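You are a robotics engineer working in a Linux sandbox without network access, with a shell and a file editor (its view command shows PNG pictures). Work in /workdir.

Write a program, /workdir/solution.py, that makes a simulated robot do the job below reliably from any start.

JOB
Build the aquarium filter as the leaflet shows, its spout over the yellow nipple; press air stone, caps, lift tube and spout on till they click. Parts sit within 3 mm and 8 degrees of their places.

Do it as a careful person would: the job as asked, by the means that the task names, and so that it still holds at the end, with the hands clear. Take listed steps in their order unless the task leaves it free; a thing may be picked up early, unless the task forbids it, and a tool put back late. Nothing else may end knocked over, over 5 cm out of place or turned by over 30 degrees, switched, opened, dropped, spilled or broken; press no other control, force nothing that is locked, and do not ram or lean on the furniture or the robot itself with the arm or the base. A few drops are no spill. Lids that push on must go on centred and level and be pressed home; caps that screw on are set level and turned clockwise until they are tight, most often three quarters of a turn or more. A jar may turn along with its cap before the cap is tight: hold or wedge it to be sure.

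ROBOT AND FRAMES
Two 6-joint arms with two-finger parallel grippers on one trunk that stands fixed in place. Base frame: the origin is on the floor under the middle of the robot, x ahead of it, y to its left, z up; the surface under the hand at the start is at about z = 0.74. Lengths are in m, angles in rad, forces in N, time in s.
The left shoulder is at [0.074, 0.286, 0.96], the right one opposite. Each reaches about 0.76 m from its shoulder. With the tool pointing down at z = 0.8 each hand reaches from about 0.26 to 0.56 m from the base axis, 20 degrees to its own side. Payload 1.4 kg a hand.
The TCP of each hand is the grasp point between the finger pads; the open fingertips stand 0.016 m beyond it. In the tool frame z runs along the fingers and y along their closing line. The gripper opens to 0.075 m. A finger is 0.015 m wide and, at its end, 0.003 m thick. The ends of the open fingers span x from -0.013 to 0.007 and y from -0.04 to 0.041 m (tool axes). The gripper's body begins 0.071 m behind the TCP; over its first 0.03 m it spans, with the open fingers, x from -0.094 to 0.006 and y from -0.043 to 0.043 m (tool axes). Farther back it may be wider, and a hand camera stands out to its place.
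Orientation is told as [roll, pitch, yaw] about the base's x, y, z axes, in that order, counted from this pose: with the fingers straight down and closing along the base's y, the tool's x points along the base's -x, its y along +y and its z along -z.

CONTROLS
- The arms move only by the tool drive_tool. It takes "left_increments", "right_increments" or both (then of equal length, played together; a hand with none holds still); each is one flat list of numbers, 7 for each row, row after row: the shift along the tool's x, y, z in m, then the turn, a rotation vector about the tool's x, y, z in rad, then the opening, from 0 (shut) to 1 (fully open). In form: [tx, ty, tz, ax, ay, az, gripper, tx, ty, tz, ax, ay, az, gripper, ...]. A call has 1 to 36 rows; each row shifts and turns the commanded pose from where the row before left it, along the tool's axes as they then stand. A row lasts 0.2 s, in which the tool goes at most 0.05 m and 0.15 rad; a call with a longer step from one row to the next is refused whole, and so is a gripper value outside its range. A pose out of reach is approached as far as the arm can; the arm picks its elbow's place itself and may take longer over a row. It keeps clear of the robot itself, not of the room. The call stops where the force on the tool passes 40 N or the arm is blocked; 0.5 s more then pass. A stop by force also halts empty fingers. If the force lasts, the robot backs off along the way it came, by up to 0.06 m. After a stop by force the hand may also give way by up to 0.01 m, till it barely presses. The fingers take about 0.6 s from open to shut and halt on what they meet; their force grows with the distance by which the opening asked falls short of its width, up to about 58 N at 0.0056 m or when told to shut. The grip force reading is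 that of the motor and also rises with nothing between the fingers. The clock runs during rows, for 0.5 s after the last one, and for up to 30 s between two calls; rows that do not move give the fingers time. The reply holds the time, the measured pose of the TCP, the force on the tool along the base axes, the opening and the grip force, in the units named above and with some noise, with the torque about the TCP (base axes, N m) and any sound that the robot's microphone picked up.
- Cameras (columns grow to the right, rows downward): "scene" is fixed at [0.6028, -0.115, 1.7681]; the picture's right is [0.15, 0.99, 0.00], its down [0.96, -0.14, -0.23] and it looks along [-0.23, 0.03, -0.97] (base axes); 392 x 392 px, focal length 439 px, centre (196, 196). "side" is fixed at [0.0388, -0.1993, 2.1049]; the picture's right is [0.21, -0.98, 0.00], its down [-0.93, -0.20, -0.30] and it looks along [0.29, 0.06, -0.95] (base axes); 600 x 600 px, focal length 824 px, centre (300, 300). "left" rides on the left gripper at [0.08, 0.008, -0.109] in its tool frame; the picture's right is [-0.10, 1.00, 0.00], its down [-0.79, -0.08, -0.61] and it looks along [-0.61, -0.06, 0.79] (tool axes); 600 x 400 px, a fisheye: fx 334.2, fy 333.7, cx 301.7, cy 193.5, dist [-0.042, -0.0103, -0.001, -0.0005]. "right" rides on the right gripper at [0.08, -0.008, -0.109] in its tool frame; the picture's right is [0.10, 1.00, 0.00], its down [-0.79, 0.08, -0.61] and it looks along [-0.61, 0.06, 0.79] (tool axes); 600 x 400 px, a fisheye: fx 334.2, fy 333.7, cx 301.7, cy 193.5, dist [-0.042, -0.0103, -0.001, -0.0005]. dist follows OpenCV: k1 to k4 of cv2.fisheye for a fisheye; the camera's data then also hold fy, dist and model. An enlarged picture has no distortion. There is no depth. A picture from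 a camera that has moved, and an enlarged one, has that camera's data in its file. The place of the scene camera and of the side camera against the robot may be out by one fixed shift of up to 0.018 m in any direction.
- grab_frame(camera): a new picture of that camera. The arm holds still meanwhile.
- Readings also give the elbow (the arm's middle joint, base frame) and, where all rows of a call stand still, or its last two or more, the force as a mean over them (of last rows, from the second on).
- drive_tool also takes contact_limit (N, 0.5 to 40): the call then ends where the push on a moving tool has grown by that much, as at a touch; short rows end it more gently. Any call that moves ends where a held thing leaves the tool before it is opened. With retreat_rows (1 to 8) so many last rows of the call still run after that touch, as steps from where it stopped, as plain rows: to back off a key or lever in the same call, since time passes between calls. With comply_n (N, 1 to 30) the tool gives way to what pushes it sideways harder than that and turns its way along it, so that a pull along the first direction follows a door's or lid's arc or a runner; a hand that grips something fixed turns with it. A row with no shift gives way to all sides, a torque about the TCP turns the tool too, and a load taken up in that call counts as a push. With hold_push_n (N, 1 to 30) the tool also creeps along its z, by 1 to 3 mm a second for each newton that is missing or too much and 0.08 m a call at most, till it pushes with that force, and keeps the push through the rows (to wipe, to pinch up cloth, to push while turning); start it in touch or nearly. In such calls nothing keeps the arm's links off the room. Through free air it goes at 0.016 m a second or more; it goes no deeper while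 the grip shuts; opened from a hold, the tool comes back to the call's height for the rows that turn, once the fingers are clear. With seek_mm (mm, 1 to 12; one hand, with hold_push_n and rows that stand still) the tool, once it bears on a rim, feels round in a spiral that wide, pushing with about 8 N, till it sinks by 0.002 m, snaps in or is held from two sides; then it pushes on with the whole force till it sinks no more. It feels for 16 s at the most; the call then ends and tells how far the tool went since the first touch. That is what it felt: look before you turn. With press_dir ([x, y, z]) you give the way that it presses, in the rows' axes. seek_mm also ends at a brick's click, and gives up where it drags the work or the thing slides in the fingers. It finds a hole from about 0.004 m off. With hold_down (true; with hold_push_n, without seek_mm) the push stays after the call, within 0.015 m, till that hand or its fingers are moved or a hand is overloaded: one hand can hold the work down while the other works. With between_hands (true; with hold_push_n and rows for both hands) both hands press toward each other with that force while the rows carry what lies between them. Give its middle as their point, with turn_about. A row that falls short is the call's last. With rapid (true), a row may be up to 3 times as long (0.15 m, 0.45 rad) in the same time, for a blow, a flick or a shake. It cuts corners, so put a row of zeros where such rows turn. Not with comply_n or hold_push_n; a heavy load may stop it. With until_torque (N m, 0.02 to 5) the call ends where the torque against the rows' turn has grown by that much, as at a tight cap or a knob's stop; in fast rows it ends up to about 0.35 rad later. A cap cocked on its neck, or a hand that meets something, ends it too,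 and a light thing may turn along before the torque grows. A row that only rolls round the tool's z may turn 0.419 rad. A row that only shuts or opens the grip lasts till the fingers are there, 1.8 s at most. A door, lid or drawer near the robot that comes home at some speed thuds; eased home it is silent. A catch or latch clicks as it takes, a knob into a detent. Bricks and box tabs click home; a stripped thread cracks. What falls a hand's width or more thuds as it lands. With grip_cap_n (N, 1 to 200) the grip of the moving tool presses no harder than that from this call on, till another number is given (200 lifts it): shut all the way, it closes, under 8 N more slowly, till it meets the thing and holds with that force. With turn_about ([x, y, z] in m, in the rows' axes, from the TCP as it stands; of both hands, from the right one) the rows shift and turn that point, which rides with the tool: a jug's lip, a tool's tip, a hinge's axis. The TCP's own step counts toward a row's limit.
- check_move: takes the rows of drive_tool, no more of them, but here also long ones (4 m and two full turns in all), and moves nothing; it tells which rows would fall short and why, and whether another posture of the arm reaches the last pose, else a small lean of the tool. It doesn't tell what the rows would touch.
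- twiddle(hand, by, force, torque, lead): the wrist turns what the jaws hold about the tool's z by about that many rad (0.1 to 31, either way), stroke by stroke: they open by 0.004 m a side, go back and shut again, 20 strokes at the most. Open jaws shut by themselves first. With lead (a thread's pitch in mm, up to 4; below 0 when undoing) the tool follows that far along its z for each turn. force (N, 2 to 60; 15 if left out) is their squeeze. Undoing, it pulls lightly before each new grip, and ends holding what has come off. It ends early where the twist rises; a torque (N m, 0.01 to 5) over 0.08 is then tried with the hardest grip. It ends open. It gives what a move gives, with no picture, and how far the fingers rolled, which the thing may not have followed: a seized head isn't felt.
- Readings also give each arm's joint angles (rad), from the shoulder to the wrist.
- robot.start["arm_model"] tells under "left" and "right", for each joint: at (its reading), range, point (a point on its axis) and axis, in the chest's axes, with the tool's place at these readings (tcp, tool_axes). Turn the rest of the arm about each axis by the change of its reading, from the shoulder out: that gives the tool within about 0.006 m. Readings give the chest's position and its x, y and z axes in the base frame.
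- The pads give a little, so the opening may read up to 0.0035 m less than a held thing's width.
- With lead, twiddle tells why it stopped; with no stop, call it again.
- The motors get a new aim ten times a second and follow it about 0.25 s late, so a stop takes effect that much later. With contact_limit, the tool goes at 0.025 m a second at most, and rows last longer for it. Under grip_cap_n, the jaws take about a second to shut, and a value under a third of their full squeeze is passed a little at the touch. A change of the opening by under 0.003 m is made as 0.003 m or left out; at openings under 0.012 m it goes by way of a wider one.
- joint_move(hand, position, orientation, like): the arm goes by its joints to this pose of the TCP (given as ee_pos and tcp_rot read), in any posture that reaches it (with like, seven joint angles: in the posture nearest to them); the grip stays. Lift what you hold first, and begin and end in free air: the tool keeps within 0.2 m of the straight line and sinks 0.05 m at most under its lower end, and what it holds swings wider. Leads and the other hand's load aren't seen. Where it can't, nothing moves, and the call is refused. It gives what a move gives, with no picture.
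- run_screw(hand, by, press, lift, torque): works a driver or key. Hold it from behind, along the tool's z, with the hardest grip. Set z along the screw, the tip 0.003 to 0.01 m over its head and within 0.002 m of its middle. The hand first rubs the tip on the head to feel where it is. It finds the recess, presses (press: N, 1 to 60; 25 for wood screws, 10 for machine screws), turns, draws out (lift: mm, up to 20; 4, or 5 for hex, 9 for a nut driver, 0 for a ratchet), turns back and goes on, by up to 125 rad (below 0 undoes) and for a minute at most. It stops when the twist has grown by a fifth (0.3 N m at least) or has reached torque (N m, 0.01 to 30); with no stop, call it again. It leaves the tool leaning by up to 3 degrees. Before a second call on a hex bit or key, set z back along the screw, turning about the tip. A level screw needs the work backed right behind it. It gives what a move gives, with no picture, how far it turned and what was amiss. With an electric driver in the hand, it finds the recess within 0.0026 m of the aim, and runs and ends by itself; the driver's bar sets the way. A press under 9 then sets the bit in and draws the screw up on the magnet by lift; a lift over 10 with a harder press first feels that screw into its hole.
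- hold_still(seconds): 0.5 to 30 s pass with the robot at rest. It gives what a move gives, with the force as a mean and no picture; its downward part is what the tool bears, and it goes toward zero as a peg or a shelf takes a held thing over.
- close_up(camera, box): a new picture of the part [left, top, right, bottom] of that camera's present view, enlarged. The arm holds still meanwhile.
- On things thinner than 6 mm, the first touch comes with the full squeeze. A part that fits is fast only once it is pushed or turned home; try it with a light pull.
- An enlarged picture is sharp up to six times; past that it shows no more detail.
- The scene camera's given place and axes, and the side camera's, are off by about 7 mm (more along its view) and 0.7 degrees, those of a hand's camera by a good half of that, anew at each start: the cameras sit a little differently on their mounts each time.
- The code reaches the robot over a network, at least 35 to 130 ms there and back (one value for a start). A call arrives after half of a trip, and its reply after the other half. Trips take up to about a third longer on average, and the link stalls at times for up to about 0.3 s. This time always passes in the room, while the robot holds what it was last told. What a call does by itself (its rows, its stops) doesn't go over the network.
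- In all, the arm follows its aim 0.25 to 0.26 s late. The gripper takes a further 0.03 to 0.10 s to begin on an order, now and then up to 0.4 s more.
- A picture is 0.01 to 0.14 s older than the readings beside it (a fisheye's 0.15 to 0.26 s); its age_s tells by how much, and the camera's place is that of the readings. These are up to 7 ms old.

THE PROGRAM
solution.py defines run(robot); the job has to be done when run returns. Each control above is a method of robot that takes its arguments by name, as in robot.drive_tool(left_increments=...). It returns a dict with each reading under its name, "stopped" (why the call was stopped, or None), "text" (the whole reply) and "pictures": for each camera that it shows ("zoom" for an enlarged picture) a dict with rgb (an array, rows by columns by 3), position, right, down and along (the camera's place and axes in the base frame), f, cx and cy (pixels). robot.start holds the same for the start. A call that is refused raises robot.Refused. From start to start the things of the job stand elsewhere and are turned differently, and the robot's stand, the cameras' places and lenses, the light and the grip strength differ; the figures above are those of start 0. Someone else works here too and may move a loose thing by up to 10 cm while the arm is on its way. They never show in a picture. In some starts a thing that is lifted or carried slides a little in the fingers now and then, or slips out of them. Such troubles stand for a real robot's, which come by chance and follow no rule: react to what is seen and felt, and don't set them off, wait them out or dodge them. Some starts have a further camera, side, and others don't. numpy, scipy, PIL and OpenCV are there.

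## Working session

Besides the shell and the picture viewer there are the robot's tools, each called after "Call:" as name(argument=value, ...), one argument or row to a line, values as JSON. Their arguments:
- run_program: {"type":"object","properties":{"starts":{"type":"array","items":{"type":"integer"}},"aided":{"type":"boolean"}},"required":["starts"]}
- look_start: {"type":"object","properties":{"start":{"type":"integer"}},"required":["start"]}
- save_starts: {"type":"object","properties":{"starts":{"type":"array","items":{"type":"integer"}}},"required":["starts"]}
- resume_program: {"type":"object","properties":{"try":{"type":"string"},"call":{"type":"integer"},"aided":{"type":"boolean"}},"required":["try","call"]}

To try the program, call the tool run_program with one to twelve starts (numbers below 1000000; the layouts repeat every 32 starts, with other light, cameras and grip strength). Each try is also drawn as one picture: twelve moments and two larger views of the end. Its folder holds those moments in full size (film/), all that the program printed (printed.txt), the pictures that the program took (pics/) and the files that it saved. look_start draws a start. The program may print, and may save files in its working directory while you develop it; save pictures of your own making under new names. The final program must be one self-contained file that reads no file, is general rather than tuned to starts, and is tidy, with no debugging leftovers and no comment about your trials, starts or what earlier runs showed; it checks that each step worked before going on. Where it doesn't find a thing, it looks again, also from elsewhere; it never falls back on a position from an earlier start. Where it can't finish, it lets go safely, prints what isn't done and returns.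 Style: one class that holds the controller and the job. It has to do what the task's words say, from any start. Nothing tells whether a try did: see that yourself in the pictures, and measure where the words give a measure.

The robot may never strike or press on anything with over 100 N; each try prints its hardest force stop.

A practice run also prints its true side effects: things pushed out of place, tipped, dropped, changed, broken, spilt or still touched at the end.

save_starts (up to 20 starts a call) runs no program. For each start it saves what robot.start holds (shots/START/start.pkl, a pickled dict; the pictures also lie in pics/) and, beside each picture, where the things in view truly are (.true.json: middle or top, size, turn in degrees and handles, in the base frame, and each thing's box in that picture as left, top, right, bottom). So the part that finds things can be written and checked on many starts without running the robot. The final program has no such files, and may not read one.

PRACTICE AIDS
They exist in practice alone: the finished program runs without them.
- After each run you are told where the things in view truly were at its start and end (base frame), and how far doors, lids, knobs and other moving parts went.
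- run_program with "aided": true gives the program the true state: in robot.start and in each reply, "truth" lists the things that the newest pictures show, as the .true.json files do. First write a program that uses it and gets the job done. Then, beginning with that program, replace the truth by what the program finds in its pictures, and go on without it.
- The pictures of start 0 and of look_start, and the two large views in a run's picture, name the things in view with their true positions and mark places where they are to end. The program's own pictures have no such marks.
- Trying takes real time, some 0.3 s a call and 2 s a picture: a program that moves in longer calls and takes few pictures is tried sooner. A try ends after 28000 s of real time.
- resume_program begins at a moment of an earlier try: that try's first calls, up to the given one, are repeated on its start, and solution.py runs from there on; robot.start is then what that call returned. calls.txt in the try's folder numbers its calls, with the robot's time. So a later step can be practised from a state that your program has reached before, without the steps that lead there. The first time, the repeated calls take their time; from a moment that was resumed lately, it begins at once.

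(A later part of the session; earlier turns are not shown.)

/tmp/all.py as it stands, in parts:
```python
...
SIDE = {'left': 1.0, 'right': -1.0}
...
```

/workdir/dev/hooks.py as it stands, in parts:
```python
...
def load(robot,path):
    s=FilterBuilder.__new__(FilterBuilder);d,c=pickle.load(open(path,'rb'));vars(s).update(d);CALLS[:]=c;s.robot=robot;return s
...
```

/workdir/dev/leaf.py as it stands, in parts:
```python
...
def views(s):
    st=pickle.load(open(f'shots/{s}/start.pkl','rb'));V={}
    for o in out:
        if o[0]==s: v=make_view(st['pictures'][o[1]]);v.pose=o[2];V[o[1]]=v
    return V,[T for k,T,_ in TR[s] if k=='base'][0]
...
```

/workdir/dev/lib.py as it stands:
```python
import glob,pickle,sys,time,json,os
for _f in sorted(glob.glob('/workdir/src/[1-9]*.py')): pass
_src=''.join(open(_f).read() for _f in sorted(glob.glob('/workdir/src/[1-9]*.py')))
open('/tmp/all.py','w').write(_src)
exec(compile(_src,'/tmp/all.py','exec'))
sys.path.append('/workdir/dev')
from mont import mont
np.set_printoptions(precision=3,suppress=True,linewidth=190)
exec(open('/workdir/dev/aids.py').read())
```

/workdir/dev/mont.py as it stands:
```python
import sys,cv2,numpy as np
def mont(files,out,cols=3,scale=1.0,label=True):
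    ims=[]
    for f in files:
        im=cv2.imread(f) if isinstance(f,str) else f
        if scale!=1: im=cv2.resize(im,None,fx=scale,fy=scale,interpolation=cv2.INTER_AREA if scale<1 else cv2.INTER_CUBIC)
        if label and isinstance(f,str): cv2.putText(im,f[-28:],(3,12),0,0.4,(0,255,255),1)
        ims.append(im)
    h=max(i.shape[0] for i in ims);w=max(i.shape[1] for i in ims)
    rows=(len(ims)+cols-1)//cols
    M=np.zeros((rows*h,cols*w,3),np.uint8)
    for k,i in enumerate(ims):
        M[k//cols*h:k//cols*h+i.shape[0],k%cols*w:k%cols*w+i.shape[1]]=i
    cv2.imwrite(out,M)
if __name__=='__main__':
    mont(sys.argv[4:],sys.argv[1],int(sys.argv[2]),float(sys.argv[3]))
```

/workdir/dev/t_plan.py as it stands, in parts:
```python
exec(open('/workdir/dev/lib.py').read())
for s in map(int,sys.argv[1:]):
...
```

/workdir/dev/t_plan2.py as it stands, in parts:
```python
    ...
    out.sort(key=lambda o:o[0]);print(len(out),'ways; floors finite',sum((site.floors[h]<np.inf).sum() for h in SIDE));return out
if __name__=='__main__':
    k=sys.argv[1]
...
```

Call:
run_program(
  starts=[34,36,38,39,42,46,47,52,56,58,59,61],
  aided=true,
)

```text
start 34: the program ran to its end; ended at 77 s after 54 calls; force stops 0; side effects: none; picture: runs/017_start34/film.png
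truly, at the start (base frame, m): green media cup middle [0.581, 0.113, 0.758], turned 14.0 degrees; ceramic filter ring middle [0.457, 0.351, 0.752], turned 27.0 degrees; green cup lid middle [0.327, 0.392, 0.747], turned 48.0 degrees; coarse black sponge middle [0.393, 0.063, 0.757], turned -3.0 degrees; fine blue sponge middle [0.466, 0.429, 0.752], turned -100.0 degrees; green media cup middle [0.514, -0.046, 0.758], turned -2.0 degrees; ceramic filter ring middle [0.332, -0.235, 0.752], turned -48.0 degrees; green cup lid middle [0.279, 0.189, 0.747], turned -152.0 degrees; coarse black sponge middle [0.483, -0.226, 0.757], turned 105.0 degrees; fine blue sponge middle [0.502, -0.122, 0.752], turned -164.0 degrees; black end cap middle [0.38, -0.005, 0.748], turned 108.0 degrees; black end cap middle [0.299, -0.146, 0.748], turned 29.0 degrees; blue air stone middle [0.395, 0.337, 0.747], turned 140.0 degrees; clear lift tube middle [0.272, 0.108, 0.754], turned -139.0 degrees; green outlet spout middle [0.601, -0.172, 0.755], turned 13.0 degrees; weighted filter base middle [0.48, 0.09, 0.81], turned -90.0 degrees
truly, at the end (base frame, m): green media cup middle [0.581, 0.113, 0.758], turned 14.0 degrees; ceramic filter ring middle [0.457, 0.351, 0.752], turned 27.0 degrees; green cup lid middle [0.327, 0.392, 0.747], turned 48.0 degrees; coarse black sponge middle [0.393, 0.063, 0.757], turned -3.0 degrees; fine blue sponge middle [0.466, 0.429, 0.752], turned -100.0 degrees; green media cup middle [0.514, -0.046, 0.758], turned -2.0 degrees; ceramic filter ring middle [0.332, -0.235, 0.752], turned -48.0 degrees; green cup lid middle [0.279, 0.189, 0.747], turned -152.0 degrees; coarse black sponge middle [0.483, -0.226, 0.757], turned 105.0 degrees;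 fine blue sponge middle [0.502, -0.122, 0.752], turned -164.0 degrees; black end cap middle [0.38, -0.005, 0.748], turned 108.0 degrees; black end cap middle [0.299, -0.146, 0.748], turned 29.0 degrees; blue air stone middle [0.395, 0.337, 0.747], turned 140.0 degrees; clear lift tube middle [0.272, 0.108, 0.754], turned -139.0 degrees; green outlet spout middle [0.601, -0.172, 0.755], turned 13.0 degrees; lavender soap middle [0.35, 0.605, 0.75], turned -86.0 degrees

start 36: the program ran to its end; ended at 76 s after 62 calls; force stops 0; side effects: none; picture: runs/017_start36/film.png
truly, at the start (base frame, m): green media cup middle [0.373, 0.013, 0.758], turned 152.0 degrees; ceramic filter ring middle [0.497, 0.312, 0.752], turned 31.0 degrees; green cup lid middle [0.285, 0.003, 0.747], turned 94.0 degrees; coarse black sponge middle [0.673, 0.376, 0.757], turned 22.0 degrees; fine blue sponge middle [0.366, 0.122, 0.752], turned -78.0 degrees; green media cup middle [0.568, -0.312, 0.758], turned 149.0 degrees; ceramic filter ring middle [0.396, -0.144, 0.752], turned 61.0 degrees; green cup lid middle [0.313, -0.23, 0.747], turned 67.0 degrees; coarse black sponge middle [0.451, -0.284, 0.757], turned 104.0 degrees; fine blue sponge middle [0.508, -0.186, 0.752], turned 91.0 degrees; black end cap middle [0.538, -0.093, 0.748], turned -15.0 degrees; black end cap middle [0.752, -0.221, 0.748], turned 118.0 degrees; blue air stone middle [0.42, -0.21, 0.747], turned 12.0 degrees; clear lift tube middle [0.475, 0.209, 0.755], turned -12.0 degrees; green outlet spout middle [0.573, -0.019, 0.755], turned -161.0 degrees; weighted filter base middle [0.48, 0.04, 0.81], turned -90.0 degrees
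truly, at the end (base frame, m): green media cup middle [0.373, 0.013, 0.758], turned 152.0 degrees; ceramic filter ring middle [0.497, 0.312, 0.752], turned 31.0 degrees; green cup lid middle [0.285, 0.003, 0.747], turned 94.0 degrees; coarse black sponge middle [0.673, 0.376, 0.757], turned 22.0 degrees; fine blue sponge middle [0.366, 0.122, 0.752], turned -78.0 degrees; green media cup middle [0.568, -0.312, 0.758], turned 149.0 degrees; ceramic filter ring middle [0.396, -0.144, 0.752], turned 61.0 degrees; green cup lid middle [0.313, -0.23, 0.747], turned 67.0 degrees; coarse black sponge middle [0.451, -0.284, 0.757], turned 104.0 degrees; fine blue sponge middle [0.508, -0.186, 0.752], turned 91.0 degrees; black end cap middle [0.538, -0.093, 0.748], turned -15.0 degrees; black end cap middle [0.752, -0.221, 0.748], turned 118.0 degrees; blue air stone middle [0.42, -0.21, 0.747], turned 12.0 degrees; clear lift tube middle [0.475, 0.209, 0.755], turned -12.0 degrees; green outlet spout middle [0.573, -0.019, 0.755], turned -161.0 degrees; lavender soap middle [0.35, 0.555, 0.75], turned -86.0 degrees

start 38: the program ran to its end; ended at 74 s after 67 calls; force stops 0; side effects: none; picture: runs/017_start38/film.png
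truly, at the start (base frame, m): green media cup middle [0.465, 0.258, 0.758], turned 105.0 degrees; ceramic filter ring middle [0.557, 0.303, 0.752], turned 102.0 degrees; green cup lid middle [0.409, 0.042, 0.747], turned -123.0 degrees; coarse black sponge middle [0.414, 0.138, 0.757], turned 170.0 degrees; fine blue sponge middle [0.615, 0.154, 0.752], turned -137.0 degrees; green media cup middle [0.419, -0.091, 0.758], turned 32.0 degrees; ceramic filter ring middle [0.391, -0.187, 0.752], turned 149.0 degrees; green cup lid middle [0.762, -0.345, 0.747], turned 53.0 degrees; coarse black sponge middle [0.576, -0.231, 0.757], turned -87.0 degrees; fine blue sponge middle [0.436, -0.363, 0.752], turned -69.0 degrees; black end cap middle [0.518, 0.117, 0.748], turned 53.0 degrees; black end cap middle [0.355, -0.292, 0.748], turned -67.0 degrees; blue air stone middle [0.346, 0.161, 0.747], turned 110.0 degrees; clear lift tube middle [0.585, 0.112, 0.755], turned 109.0 degrees; green outlet spout middle [0.629, -0.122, 0.755], turned -15.0 degrees; lavender soap middle [0.4, 0.455, 0.75], turned -86.0 degrees
truly, at the end (base frame, m): green media cup middle [0.465, 0.258, 0.758], turned 105.0 degrees; ceramic filter ring middle [0.557, 0.303, 0.752], turned 102.0 degrees; green cup lid middle [0.409, 0.042, 0.747], turned -123.0 degrees; coarse black sponge middle [0.414, 0.138, 0.757], turned 170.0 degrees; fine blue sponge middle [0.615, 0.154, 0.752], turned -137.0 degrees; green media cup middle [0.419, -0.091, 0.758], turned 32.0 degrees; ceramic filter ring middle [0.391, -0.187, 0.752], turned 149.0 degrees; green cup lid middle [0.762, -0.345, 0.747], turned 53.0 degrees; coarse black sponge middle [0.576, -0.231, 0.757], turned -87.0 degrees;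 fine blue sponge middle [0.436, -0.363, 0.752], turned -69.0 degrees; black end cap middle [0.518, 0.117, 0.748], turned 53.0 degrees; black end cap middle [0.355, -0.292, 0.748], turned -67.0 degrees; blue air stone middle [0.346, 0.161, 0.747], turned 110.0 degrees; clear lift tube middle [0.585, 0.112, 0.755], turned 109.0 degrees; green outlet spout middle [0.629, -0.122, 0.755], turned -15.0 degrees; lavender soap middle [0.4, 0.455, 0.75], turned -86.0 degrees

start 39: the program ran to its end; ended at 75 s after 56 calls; force stops 0; side effects: none; picture: runs/017_start39/film.png
truly, at the start (base frame, m): green media cup middle [0.437, -0.075, 0.758], turned 6.0 degrees; ceramic filter ring middle [0.711, 0.315, 0.752], turned 23.0 degrees; green cup lid middle [0.631, 0.177, 0.747], turned 176.0 degrees; coarse black sponge middle [0.398, 0.17, 0.757], turned 104.0 degrees; fine blue sponge middle [0.413, 0.307, 0.752], turned 148.0 degrees; green media cup middle [0.632, -0.264, 0.758], turned -131.0 degrees; ceramic filter ring middle [0.458, -0.202, 0.752], turned 39.0 degrees; green cup lid middle [0.32, -0.009, 0.747], turned 145.0 degrees; coarse black sponge middle [0.544, -0.154, 0.757], turned -154.0 degrees; fine blue sponge middle [0.636, -0.026, 0.752], turned -78.0 degrees; black end cap middle [0.506, 0.424, 0.748], turned -50.0 degrees; black end cap middle [0.345, -0.178, 0.748], turned 99.0 degrees; blue air stone middle [0.365, 0.063, 0.747], turned -43.0 degrees; clear lift tube middle [0.575, 0.297, 0.755], turned 164.0 degrees; green outlet spout middle [0.635, 0.059, 0.755], turned -72.0 degrees; weighted filter base middle [0.53, 0.04, 0.81], turned -90.0 degrees
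truly, at the end (base frame, m): green media cup middle [0.437, -0.075, 0.758], turned 6.0 degrees; ceramic filter ring middle [0.711, 0.315, 0.752], turned 23.0 degrees; green cup lid middle [0.631, 0.177, 0.747], turned 176.0 degrees; coarse black sponge middle [0.398, 0.17, 0.757], turned 104.0 degrees; fine blue sponge middle [0.413, 0.307, 0.752], turned 148.0 degrees; green media cup middle [0.632, -0.264, 0.758], turned -131.0 degrees; ceramic filter ring middle [0.458, -0.202, 0.752], turned 39.0 degrees; green cup lid middle [0.32, -0.009, 0.747], turned 145.0 degrees; coarse black sponge middle [0.544, -0.154, 0.757], turned -154.0 degrees; fine blue sponge middle [0.636, -0.026, 0.752], turned -78.0 degrees; black end cap middle [0.506, 0.424, 0.748], turned -50.0 degrees; black end cap middle [0.345, -0.178, 0.748], turned 99.0 degrees; blue air stone middle [0.365, 0.063, 0.747], turned -43.0 degrees; clear lift tube middle [0.575, 0.297, 0.755], turned 164.0 degrees; green outlet spout middle [0.635, 0.059, 0.755], turned -72.0 degrees; marigold seed box middle [0.5, 0.555, 0.749], turned -86.0 degrees

start 42: the program ran to its end; ended at 81 s after 69 calls; force stops 0; side effects: none; picture: runs/017_start42/film.png
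truly, at the start (base frame, m): green media cup middle [0.445, 0.191, 0.758], turned -37.0 degrees; ceramic filter ring middle [0.627, 0.205, 0.752], turned 171.0 degrees; green cup lid middle [0.536, 0.119, 0.747], turned -166.0 degrees; coarse black sponge middle [0.34, -0.058, 0.757], turned 158.0 degrees; fine blue sponge middle [0.35, 0.168, 0.752], turned 93.0 degrees; green media cup middle [0.349, -0.226, 0.758], turned 170.0 degrees; ceramic filter ring middle [0.378, 0.068, 0.752], turned 99.0 degrees; green cup lid middle [0.381, -0.378, 0.747], turned -53.0 degrees; coarse black sponge middle [0.599, -0.427, 0.757], turned 129.0 degrees; fine blue sponge middle [0.476, -0.3, 0.752], turned -97.0 degrees; black end cap middle [0.447, 0.057, 0.748], turned -110.0 degrees; black end cap middle [0.412, -0.244, 0.748], turned 91.0 degrees; blue air stone middle [0.545, -0.052, 0.747], turned -81.0 degrees; clear lift tube middle [0.592, -0.022, 0.755], turned -112.0 degrees; green outlet spout middle [0.581, -0.162, 0.755], turned 67.0 degrees; lavender soap middle [0.35, 0.405, 0.75], turned -86.0 degrees
truly, at the end (base frame, m): green media cup middle [0.445, 0.191, 0.758], turned -37.0 degrees; ceramic filter ring middle [0.627, 0.205, 0.752], turned 171.0 degrees; green cup lid middle [0.536, 0.119, 0.747], turned -166.0 degrees; coarse black sponge middle [0.34, -0.058, 0.757], turned 158.0 degrees; fine blue sponge middle [0.35, 0.168, 0.752], turned 93.0 degrees; green media cup middle [0.349, -0.226, 0.758], turned 170.0 degrees; ceramic filter ring middle [0.378, 0.068, 0.752], turned 99.0 degrees; green cup lid middle [0.381, -0.378, 0.747], turned -53.0 degrees; coarse black sponge middle [0.599, -0.427, 0.757], turned 129.0 degrees; fine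 blue sponge middle [0.476, -0.3, 0.752], turned -97.0 degrees; black end cap middle [0.447, 0.057, 0.748], turned -110.0 degrees; black end cap middle [0.412, -0.244, 0.748], turned 91.0 degrees; blue air stone middle [0.545, -0.052, 0.747], turned -81.0 degrees; clear lift tube middle [0.592, -0.022, 0.755], turned -112.0 degrees; green outlet spout middle [0.581, -0.162, 0.755], turned 67.0 degrees; lavender soap middle [0.35, 0.405, 0.75], turned -86.0 degrees

start 46: the program ran to its end; ended at 74 s after 67 calls; force stops 0; side effects: none; picture: runs/017_start46/film.png
truly, at the start (base frame, m): green media cup middle [0.434, 0.084, 0.758], turned 28.0 degrees; ceramic filter ring middle [0.693, 0.188, 0.752], turned 165.0 degrees; green cup lid middle [0.447, 0.219, 0.747], turned -40.0 degrees; coarse black sponge middle [0.427, -0.142, 0.757], turned 32.0 degrees; fine blue sponge middle [0.625, 0.083, 0.752], turned -137.0 degrees; green media cup middle [0.439, -0.428, 0.758], turned 86.0 degrees; ceramic filter ring middle [0.629, -0.213, 0.752], turned -18.0 degrees; green cup lid middle [0.449, -0.276, 0.747], turned -74.0 degrees; coarse black sponge middle [0.618, -0.106, 0.757], turned 1.0 degrees; fine blue sponge middle [0.57, -0.302, 0.752], turned 39.0 degrees; black end cap middle [0.427, -0.068, 0.748], turned -22.0 degrees; black end cap middle [0.777, -0.413, 0.748], turned 45.0 degrees; blue air stone middle [0.376, -0.256, 0.747], turned -10.0 degrees; clear lift tube middle [0.537, 0.113, 0.755], turned 86.0 degrees; green outlet spout middle [0.535, -0.396, 0.755], turned 171.0 degrees; lavender soap middle [0.4, 0.405, 0.75], turned -86.0 degrees
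truly, at the end (base frame, m): green media cup middle [0.434, 0.084, 0.758], turned 28.0 degrees; ceramic filter ring middle [0.693, 0.188, 0.752], turned 165.0 degrees; green cup lid middle [0.447, 0.219, 0.747], turned -40.0 degrees; coarse black sponge middle [0.427, -0.142, 0.757], turned 32.0 degrees; fine blue sponge middle [0.625, 0.083, 0.752], turned -137.0 degrees; green media cup middle [0.439, -0.428, 0.758], turned 86.0 degrees; ceramic filter ring middle [0.629, -0.213, 0.752], turned -18.0 degrees; green cup lid middle [0.449, -0.276, 0.747], turned -74.0 degrees; coarse black sponge middle [0.618, -0.106, 0.757], turned 1.0 degrees; fine blue sponge middle [0.57, -0.302, 0.752], turned 39.0 degrees; black end cap middle [0.427, -0.068, 0.748], turned -22.0 degrees; black end cap middle [0.777, -0.413, 0.748], turned 45.0 degrees; blue air stone middle [0.376, -0.256, 0.747], turned -10.0 degrees; clear lift tube middle [0.537, 0.113, 0.755], turned 86.0 degrees; green outlet spout middle [0.535, -0.396, 0.755], turned 171.0 degrees; lavender soap middle [0.4, 0.405, 0.75], turned -86.0 degrees

start 47: the program ran to its end; ended at 81 s after 67 calls; force stops 0; side effects: none; picture: runs/017_start47/film.png
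truly, at the start (base frame, m): green media cup middle [0.541, 0.209, 0.758], turned -27.0 degrees; ceramic filter ring middle [0.445, 0.155, 0.752], turned 69.0 degrees; green cup lid middle [0.437, 0.255, 0.747], turned 28.0 degrees; coarse black sponge middle [0.622, 0.097, 0.757], turned -88.0 degrees; fine blue sponge middle [0.339, 0.224, 0.752], turned 72.0 degrees; green media cup middle [0.605, -0.121, 0.758], turned -32.0 degrees; ceramic filter ring middle [0.425, 0.065, 0.752], turned -32.0 degrees; green cup lid middle [0.544, -0.239, 0.747], turned -115.0 degrees; coarse black sponge middle [0.43, -0.286, 0.757], turned 77.0 degrees; fine blue sponge middle [0.706, -0.28, 0.752], turned -50.0 degrees; black end cap middle [0.343, 0.138, 0.748], turned 113.0 degrees; black end cap middle [0.445, -0.043, 0.748], turned -132.0 degrees; blue air stone middle [0.735, 0.285, 0.747], turned -55.0 degrees; clear lift tube middle [0.443, 0.382, 0.755], turned -72.0 degrees; green outlet spout middle [0.441, -0.111, 0.755], turned 131.0 degrees; weighted filter base middle [0.53, 0.04, 0.81], turned -90.0 degrees
truly, at the end (base frame, m): green media cup middle [0.541, 0.209, 0.758], turned -27.0 degrees; ceramic filter ring middle [0.445, 0.155, 0.752], turned 69.0 degrees; green cup lid middle [0.437, 0.255, 0.747], turned 28.0 degrees; coarse black sponge middle [0.622, 0.097, 0.757], turned -88.0 degrees; fine blue sponge middle [0.339, 0.224, 0.752], turned 72.0 degrees; green media cup middle [0.605, -0.121, 0.758], turned -32.0 degrees; ceramic filter ring middle [0.425, 0.065, 0.752], turned -32.0 degrees; green cup lid middle [0.544, -0.239, 0.747], turned -115.0 degrees; coarse black sponge middle [0.43, -0.286, 0.757], turned 77.0 degrees; fine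 blue sponge middle [0.706, -0.28, 0.752], turned -50.0 degrees; black end cap middle [0.343, 0.138, 0.748], turned 113.0 degrees; black end cap middle [0.445, -0.043, 0.748], turned -132.0 degrees; blue air stone middle [0.735, 0.285, 0.747], turned -55.0 degrees; clear lift tube middle [0.443, 0.382, 0.755], turned -72.0 degrees; green outlet spout middle [0.441, -0.111, 0.755], turned 131.0 degrees; lavender soap middle [0.4, 0.555, 0.75], turned -86.0 degrees

start 52: the program ran to its end; ended at 74 s after 60 calls; force stops 0; side effects: none; picture: runs/017_start52/film.png
truly, at the start (base frame, m): green media cup middle [0.415, 0.262, 0.758], turned 76.0 degrees; ceramic filter ring middle [0.312, 0.305, 0.752], turned 136.0 degrees; green cup lid middle [0.531, 0.482, 0.747], turned -41.0 degrees; coarse black sponge middle [0.587, 0.16, 0.757], turned -102.0 degrees; fine blue sponge middle [0.477, 0.385, 0.752], turned -114.0 degrees; green media cup middle [0.655, -0.226, 0.758], turned 35.0 degrees; ceramic filter ring middle [0.42, -0.122, 0.752], turned 78.0 degrees; green cup lid middle [0.269, 0.188, 0.747], turned -174.0 degrees; coarse black sponge middle [0.573, -0.115, 0.757], turned 174.0 degrees; fine blue sponge middle [0.456, -0.208, 0.752], turned -83.0 degrees; black end cap middle [0.688, 0.394, 0.748], turned 38.0 degrees; black end cap middle [0.399, 0.155, 0.748], turned 121.0 degrees; blue air stone middle [0.38, 0.074, 0.747], turned 86.0 degrees; clear lift tube middle [0.738, 0.412, 0.755], turned -44.0 degrees; green outlet spout middle [0.586, -0.009, 0.755], turned -162.0 degrees; weighted filter base middle [0.48, 0.09, 0.81], turned -90.0 degrees
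truly, at the end (base frame, m): green media cup middle [0.415, 0.262, 0.758], turned 76.0 degrees; ceramic filter ring middle [0.312, 0.305, 0.752], turned 136.0 degrees; green cup lid middle [0.531, 0.482, 0.747], turned -41.0 degrees; coarse black sponge middle [0.587, 0.16, 0.757], turned -102.0 degrees; fine blue sponge middle [0.477, 0.385, 0.752], turned -114.0 degrees; green media cup middle [0.655, -0.226, 0.758], turned 35.0 degrees; ceramic filter ring middle [0.42, -0.122, 0.752], turned 78.0 degrees; green cup lid middle [0.269, 0.188, 0.747], turned -174.0 degrees; coarse black sponge middle [0.573, -0.115, 0.757], turned 174.0 degrees; fine blue sponge middle [0.456, -0.208, 0.752], turned -83.0 degrees; black end cap middle [0.688, 0.394, 0.748], turned 38.0 degrees; black end cap middle [0.399, 0.155, 0.748], turned 121.0 degrees; blue air stone middle [0.38, 0.074, 0.747], turned 86.0 degrees; clear lift tube middle [0.738, 0.412, 0.755], turned -44.0 degrees; green outlet spout middle [0.586, -0.009, 0.755], turned -162.0 degrees; lavender soap middle [0.35, 0.605, 0.75], turned -86.0 degrees

start 56: the program ran to its end; ended at 76 s after 60 calls; force stops 0; side effects: none; picture: runs/017_start56/film.png
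truly, at the start (base frame, m): green media cup middle [0.375, 0.121, 0.758], turned 25.0 degrees; ceramic filter ring middle [0.466, 0.206, 0.752], turned -166.0 degrees; green cup lid middle [0.38, 0.424, 0.747], turned 48.0 degrees; coarse black sponge middle [0.568, 0.215, 0.757], turned -122.0 degrees; fine blue sponge middle [0.481, 0.322, 0.752], turned 75.0 degrees; green media cup middle [0.669, -0.283, 0.758], turned -53.0 degrees; ceramic filter ring middle [0.313, -0.201, 0.752], turned 137.0 degrees; green cup lid middle [0.575, -0.178, 0.747], turned 63.0 degrees; coarse black sponge middle [0.409, -0.223, 0.757], turned 90.0 degrees; fine blue sponge middle [0.538, -0.286, 0.752], turned 161.0 degrees; black end cap middle [0.489, -0.129, 0.748], turned 45.0 degrees; black end cap middle [0.336, -0.021, 0.748], turned -60.0 degrees; blue air stone middle [0.402, -0.05, 0.747], turned -30.0 degrees; clear lift tube middle [0.315, 0.222, 0.755], turned 43.0 degrees; green outlet spout middle [0.586, 0.089, 0.755], turned -88.0 degrees; lavender soap middle [0.35, 0.555, 0.75], turned -86.0 degrees
truly, at the end (base frame, m): green media cup middle [0.375, 0.121, 0.758], turned 25.0 degrees; ceramic filter ring middle [0.466, 0.206, 0.752], turned -166.0 degrees; green cup lid middle [0.38, 0.424, 0.747], turned 48.0 degrees; coarse black sponge middle [0.568, 0.215, 0.757], turned -122.0 degrees; fine blue sponge middle [0.481, 0.322, 0.752], turned 75.0 degrees; green media cup middle [0.669, -0.283, 0.758], turned -53.0 degrees; ceramic filter ring middle [0.313, -0.201, 0.752], turned 137.0 degrees; green cup lid middle [0.575, -0.178, 0.747], turned 63.0 degrees; coarse black sponge middle [0.409, -0.223, 0.757], turned 90.0 degrees; fine blue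 sponge middle [0.538, -0.286, 0.752], turned 161.0 degrees; black end cap middle [0.489, -0.129, 0.748], turned 45.0 degrees; black end cap middle [0.336, -0.021, 0.748], turned -60.0 degrees; blue air stone middle [0.402, -0.05, 0.747], turned -30.0 degrees; clear lift tube middle [0.315, 0.222, 0.755], turned 43.0 degrees; green outlet spout middle [0.586, 0.089, 0.755], turned -88.0 degrees; lavender soap middle [0.35, 0.555, 0.75], turned -86.0 degrees

start 58: the program ran to its end; ended at 75 s after 64 calls; force stops 0; side effects: none; picture: runs/017_start58/film.png
truly, at the start (base frame, m): green media cup middle [0.435, 0.416, 0.758], turned -145.0 degrees; ceramic filter ring middle [0.487, 0.252, 0.752], turned -165.0 degrees; green cup lid middle [0.472, 0.162, 0.747], turned -75.0 degrees; coarse black sponge middle [0.673, 0.157, 0.757], turned -67.0 degrees; fine blue sponge middle [0.408, 0.244, 0.752], turned -171.0 degrees; green media cup middle [0.646, -0.159, 0.758], turned 23.0 degrees; ceramic filter ring middle [0.528, -0.175, 0.752], turned 13.0 degrees; green cup lid middle [0.574, -0.272, 0.747], turned -158.0 degrees; coarse black sponge middle [0.436, -0.227, 0.757], turned -153.0 degrees; fine blue sponge middle [0.397, -0.01, 0.752], turned -102.0 degrees; black end cap middle [0.734, 0.298, 0.748], turned 116.0 degrees; black end cap middle [0.754, -0.234, 0.748], turned 149.0 degrees; blue air stone middle [0.462, -0.028, 0.747], turned -107.0 degrees; clear lift tube middle [0.422, 0.05, 0.755], turned 21.0 degrees; green outlet spout middle [0.592, 0.244, 0.755], turned -8.0 degrees; lavender soap middle [0.45, 0.555, 0.75], turned -86.0 degrees
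truly, at the end (base frame, m): green media cup middle [0.435, 0.416, 0.758], turned -145.0 degrees; ceramic filter ring middle [0.487, 0.252, 0.752], turned -165.0 degrees; green cup lid middle [0.472, 0.162, 0.747], turned -75.0 degrees; coarse black sponge middle [0.673, 0.157, 0.757], turned -67.0 degrees; fine blue sponge middle [0.408, 0.244, 0.752], turned -171.0 degrees; green media cup middle [0.646, -0.159, 0.758], turned 23.0 degrees; ceramic filter ring middle [0.528, -0.175, 0.752], turned 13.0 degrees; green cup lid middle [0.574, -0.272, 0.747], turned -158.0 degrees; coarse black sponge middle [0.436, -0.227, 0.757], turned -153.0 degrees; fine blue sponge middle [0.397, -0.01, 0.752], turned -102.0 degrees; black end cap middle [0.734, 0.298, 0.748], turned 116.0 degrees; black end cap middle [0.754, -0.234, 0.748], turned 149.0 degrees; blue air stone middle [0.462, -0.028, 0.747], turned -107.0 degrees; clear lift tube middle [0.422, 0.05, 0.755], turned 21.0 degrees; green outlet spout middle [0.592, 0.244, 0.755], turned -8.0 degrees; lavender soap middle [0.45, 0.555, 0.75], turned -86.0 degrees

start 59: the program ran to its end; ended at 79 s after 63 calls; force stops 0; side effects: none; picture: runs/017_start59/film.png
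truly, at the start (base frame, m): green media cup middle [0.355, 0.031, 0.758], turned 113.0 degrees; ceramic filter ring middle [0.632, 0.052, 0.752], turned 40.0 degrees; green cup lid middle [0.373, 0.163, 0.747], turned 48.0 degrees; coarse black sponge middle [0.551, 0.177, 0.757], turned 162.0 degrees; fine blue sponge middle [0.756, 0.216, 0.752], turned -152.0 degrees; green media cup middle [0.41, -0.377, 0.758], turned 64.0 degrees; ceramic filter ring middle [0.344, -0.094, 0.752], turned 76.0 degrees; green cup lid middle [0.526, -0.312, 0.747], turned 16.0 degrees; coarse black sponge middle [0.645, -0.333, 0.757], turned 1.0 degrees; fine blue sponge middle [0.469, -0.218, 0.752], turned -109.0 degrees; black end cap middle [0.442, -0.059, 0.748], turned 150.0 degrees; black end cap middle [0.369, -0.268, 0.748], turned 166.0 degrees; blue air stone middle [0.614, 0.273, 0.747], turned 145.0 degrees; clear lift tube middle [0.442, 0.019, 0.755], turned 17.0 degrees; green outlet spout middle [0.631, -0.034, 0.761], turned -19.0 degrees; weighted filter base middle [0.53, -0.06, 0.81], turned -90.0 degrees
truly, at the end (base frame, m): green media cup middle [0.355, 0.031, 0.758], turned 113.0 degrees; ceramic filter ring middle [0.632, 0.052, 0.752], turned 40.0 degrees; green cup lid middle [0.373, 0.163, 0.747], turned 48.0 degrees; coarse black sponge middle [0.551, 0.177, 0.757], turned 162.0 degrees; fine blue sponge middle [0.756, 0.216, 0.752], turned -152.0 degrees; green media cup middle [0.41, -0.377, 0.758], turned 64.0 degrees; ceramic filter ring middle [0.344, -0.094, 0.752], turned 76.0 degrees; green cup lid middle [0.526, -0.312, 0.747], turned 16.0 degrees; coarse black sponge middle [0.645, -0.333, 0.757], turned 1.0 degrees; fine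 blue sponge middle [0.469, -0.218, 0.752], turned -109.0 degrees; black end cap middle [0.442, -0.059, 0.748], turned 150.0 degrees; black end cap middle [0.369, -0.268, 0.748], turned 166.0 degrees; blue air stone middle [0.614, 0.273, 0.747], turned 145.0 degrees; clear lift tube middle [0.442, 0.019, 0.755], turned 17.0 degrees; green outlet spout middle [0.631, -0.034, 0.761], turned -19.0 degrees; lavender soap middle [0.4, 0.455, 0.75], turned -86.0 degrees

start 61: the program ran to its end; ended at 79 s after 58 calls; force stops 0; side effects: none; picture: runs/017_start61/film.png
truly, at the start (base frame, m): green media cup middle [0.354, -0.004, 0.758], turned 64.0 degrees; ceramic filter ring middle [0.626, 0.141, 0.752], turned -146.0 degrees; green cup lid middle [0.385, 0.13, 0.747], turned -167.0 degrees; coarse black sponge middle [0.529, 0.217, 0.757], turned -163.0 degrees; fine blue sponge middle [0.525, -0.019, 0.752], turned 139.0 degrees; green media cup middle [0.556, -0.431, 0.758], turned 133.0 degrees; ceramic filter ring middle [0.535, -0.133, 0.752], turned -162.0 degrees; green cup lid middle [0.279, -0.398, 0.747], turned -32.0 degrees; coarse black sponge middle [0.46, -0.404, 0.757], turned -34.0 degrees; fine blue sponge middle [0.303, -0.191, 0.752], turned -43.0 degrees; black end cap middle [0.247, 0.093, 0.748], turned -53.0 degrees; black end cap middle [0.55, -0.264, 0.748], turned 47.0 degrees; blue air stone middle [0.459, 0.061, 0.747], turned -175.0 degrees; clear lift tube middle [0.493, -0.233, 0.755], turned 89.0 degrees; green outlet spout middle [0.288, -0.085, 0.755], turned 103.0 degrees; lavender soap middle [0.3, 0.355, 0.75], turned -86.0 degrees
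truly, at the end (base frame, m): green media cup middle [0.354, -0.004, 0.758], turned 64.0 degrees; ceramic filter ring middle [0.626, 0.141, 0.752], turned -146.0 degrees; green cup lid middle [0.385, 0.13, 0.747], turned -167.0 degrees; coarse black sponge middle [0.529, 0.217, 0.757], turned -163.0 degrees; fine blue sponge middle [0.525, -0.019, 0.752], turned 139.0 degrees; green media cup middle [0.556, -0.431, 0.758], turned 133.0 degrees; ceramic filter ring middle [0.535, -0.133, 0.752], turned -162.0 degrees; green cup lid middle [0.279, -0.398, 0.747], turned -32.0 degrees; coarse black sponge middle [0.46, -0.404, 0.757], turned -34.0 degrees; fine blue sponge middle [0.303, -0.191, 0.752], turned -43.0 degrees; black end cap middle [0.247, 0.093, 0.748], turned -53.0 degrees; black end cap middle [0.55, -0.264, 0.748], turned 47.0 degrees; blue air stone middle [0.459, 0.061, 0.747], turned -175.0 degrees; clear lift tube middle [0.493, -0.233, 0.755], turned 89.0 degrees; green outlet spout middle [0.288, -0.085, 0.755], turned 103.0 degrees; lavender soap middle [0.3, 0.355, 0.75], turned -86.0 degrees
truly, parts that move: red mailer right front ear turns from 90 (shut) to 0 (open) degrees: -0 at the start, -0 to -0 on the way, -0 at the end
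```

```bash
cd /workdir && cat /tmp/a.txt | tail -n +4; cat > dev/t_views.py <<'EOF'
exec(open('/workdir/dev/lib.py').read())
def raw(d):
    R=[];f=open(d+'/views.pkl','rb')
    try:
        while 1: c,p,a=pickle.load(f);p['rgb']=cv2.imdecode(p['rgb'],1);R.append((c,p,a))
    except EOFError: return R
if __name__=='__main__':
    ims=[]
    for d in sorted(glob.glob('runs/017_*')):
        for c,p,a in raw(d):
            if c not in SIDE and p['rgb'].shape[0]!=p['rgb'].shape[1] or p['rgb'].shape[0]>700:
                im=p['rgb'][...,::-1];k=330/max(im.shape);im=cv2.resize(im,None,fx=k,fy=k,interpolation=cv2.INTER_AREA);cv2.putText(im,d[-2:]+c,(3,14),0,.5,(0,0,255));ims.append(im)
    mont(ims,'/tmp/m.jpg',6)
EOF
python3 dev/t_views.py
```

```text
15 65s air  FAIL[[-0.57, 0.82], [0.74, 0.27]] P34/23 | lift 2.2l(32,0>60) P34/30 | spou 5.1r(16,0>90) P33/30
26 65s air  4.7l(24,0>66) P32/30 | cap 3.4l(51,0>51) P33/30 | cap 4.5r(54,0>54) P26/36 | lift 3.7l(2,0>90) P27/36 | spou 8.7l(20,0>20) 5.0r(52,0>90) P27/36
27 66s air  8.0l(36,0>36) 3.8r(24,0>66) P34/23 | lift 5.5r(40,0>40) 2.2l(32,0>60) P34/30 | spou 5.4r(52,0>52) 1.5r(30,0>30) P33/30
14 44s air  6.8r(0,0>0) 3.4l(24,0>66) P34/18 | cap FAIL[[0.0, 0.0], [0.78, -0.41]] P34/18 | lift 2.3l(32,0>60) P34/30 | spou 4.2r(31,10>60) P34/23
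0 56s air  4.9r(30,0>60) P34/6 | lift 2.7r(14,0>78) P34/18 | spou 6.2r(26,10>66) P34/18
1 50s air  4.1r(42,0>48) P34/6 | lift 2.2r(32,0>60) P34/18 | spou 5.3r(26,10>66) P34/18
2 65s air  4.4l(24,0>66) P34/12 | lift 3.7l(15,0>78) P34/18 | spou 7.8r(26,0>26) 4.2r(31,10>60) P34/23
3 46s air  4.5r(24,0>66) P34/30 | lift 7.9l(30,30>90) P33/30 | spou 7.8l(28,0>28) 4.1r(31,10>60) P31/30
5 77s air  3.5l(30,0>60) P34/12 | lift 2.3l(26,0>66) P34/23 | spou 9.9l(26,10>26) 4.2r(31,10>60) P34/23
8 127s air  5.2l(36,0>54) P34/18 | lift 2.1l(50,0>42) P34/30 | spou 9.5l(52,0>52) 4.1r(31,10>60) P34/30
9 56s air  3.5r(42,0>48) P34/18 | lift 3.5l(14,0>78) P34/30 | spou 7.7r(14,0>14) 4.2r(31,10>60) P34/30
10 58s air  5.7l(42,0>48) P34/6 | lift 4.2r(44,0>48) P34/18 | spou 8.1r(32,0>32) 3.9r(49,10>42) P34/18
11 49s air  3.5r(42,0>48) P34/18 | lift 3.7r(14,0>78) P34/30 | spou 4.8r(31,10>60) P34/30
```

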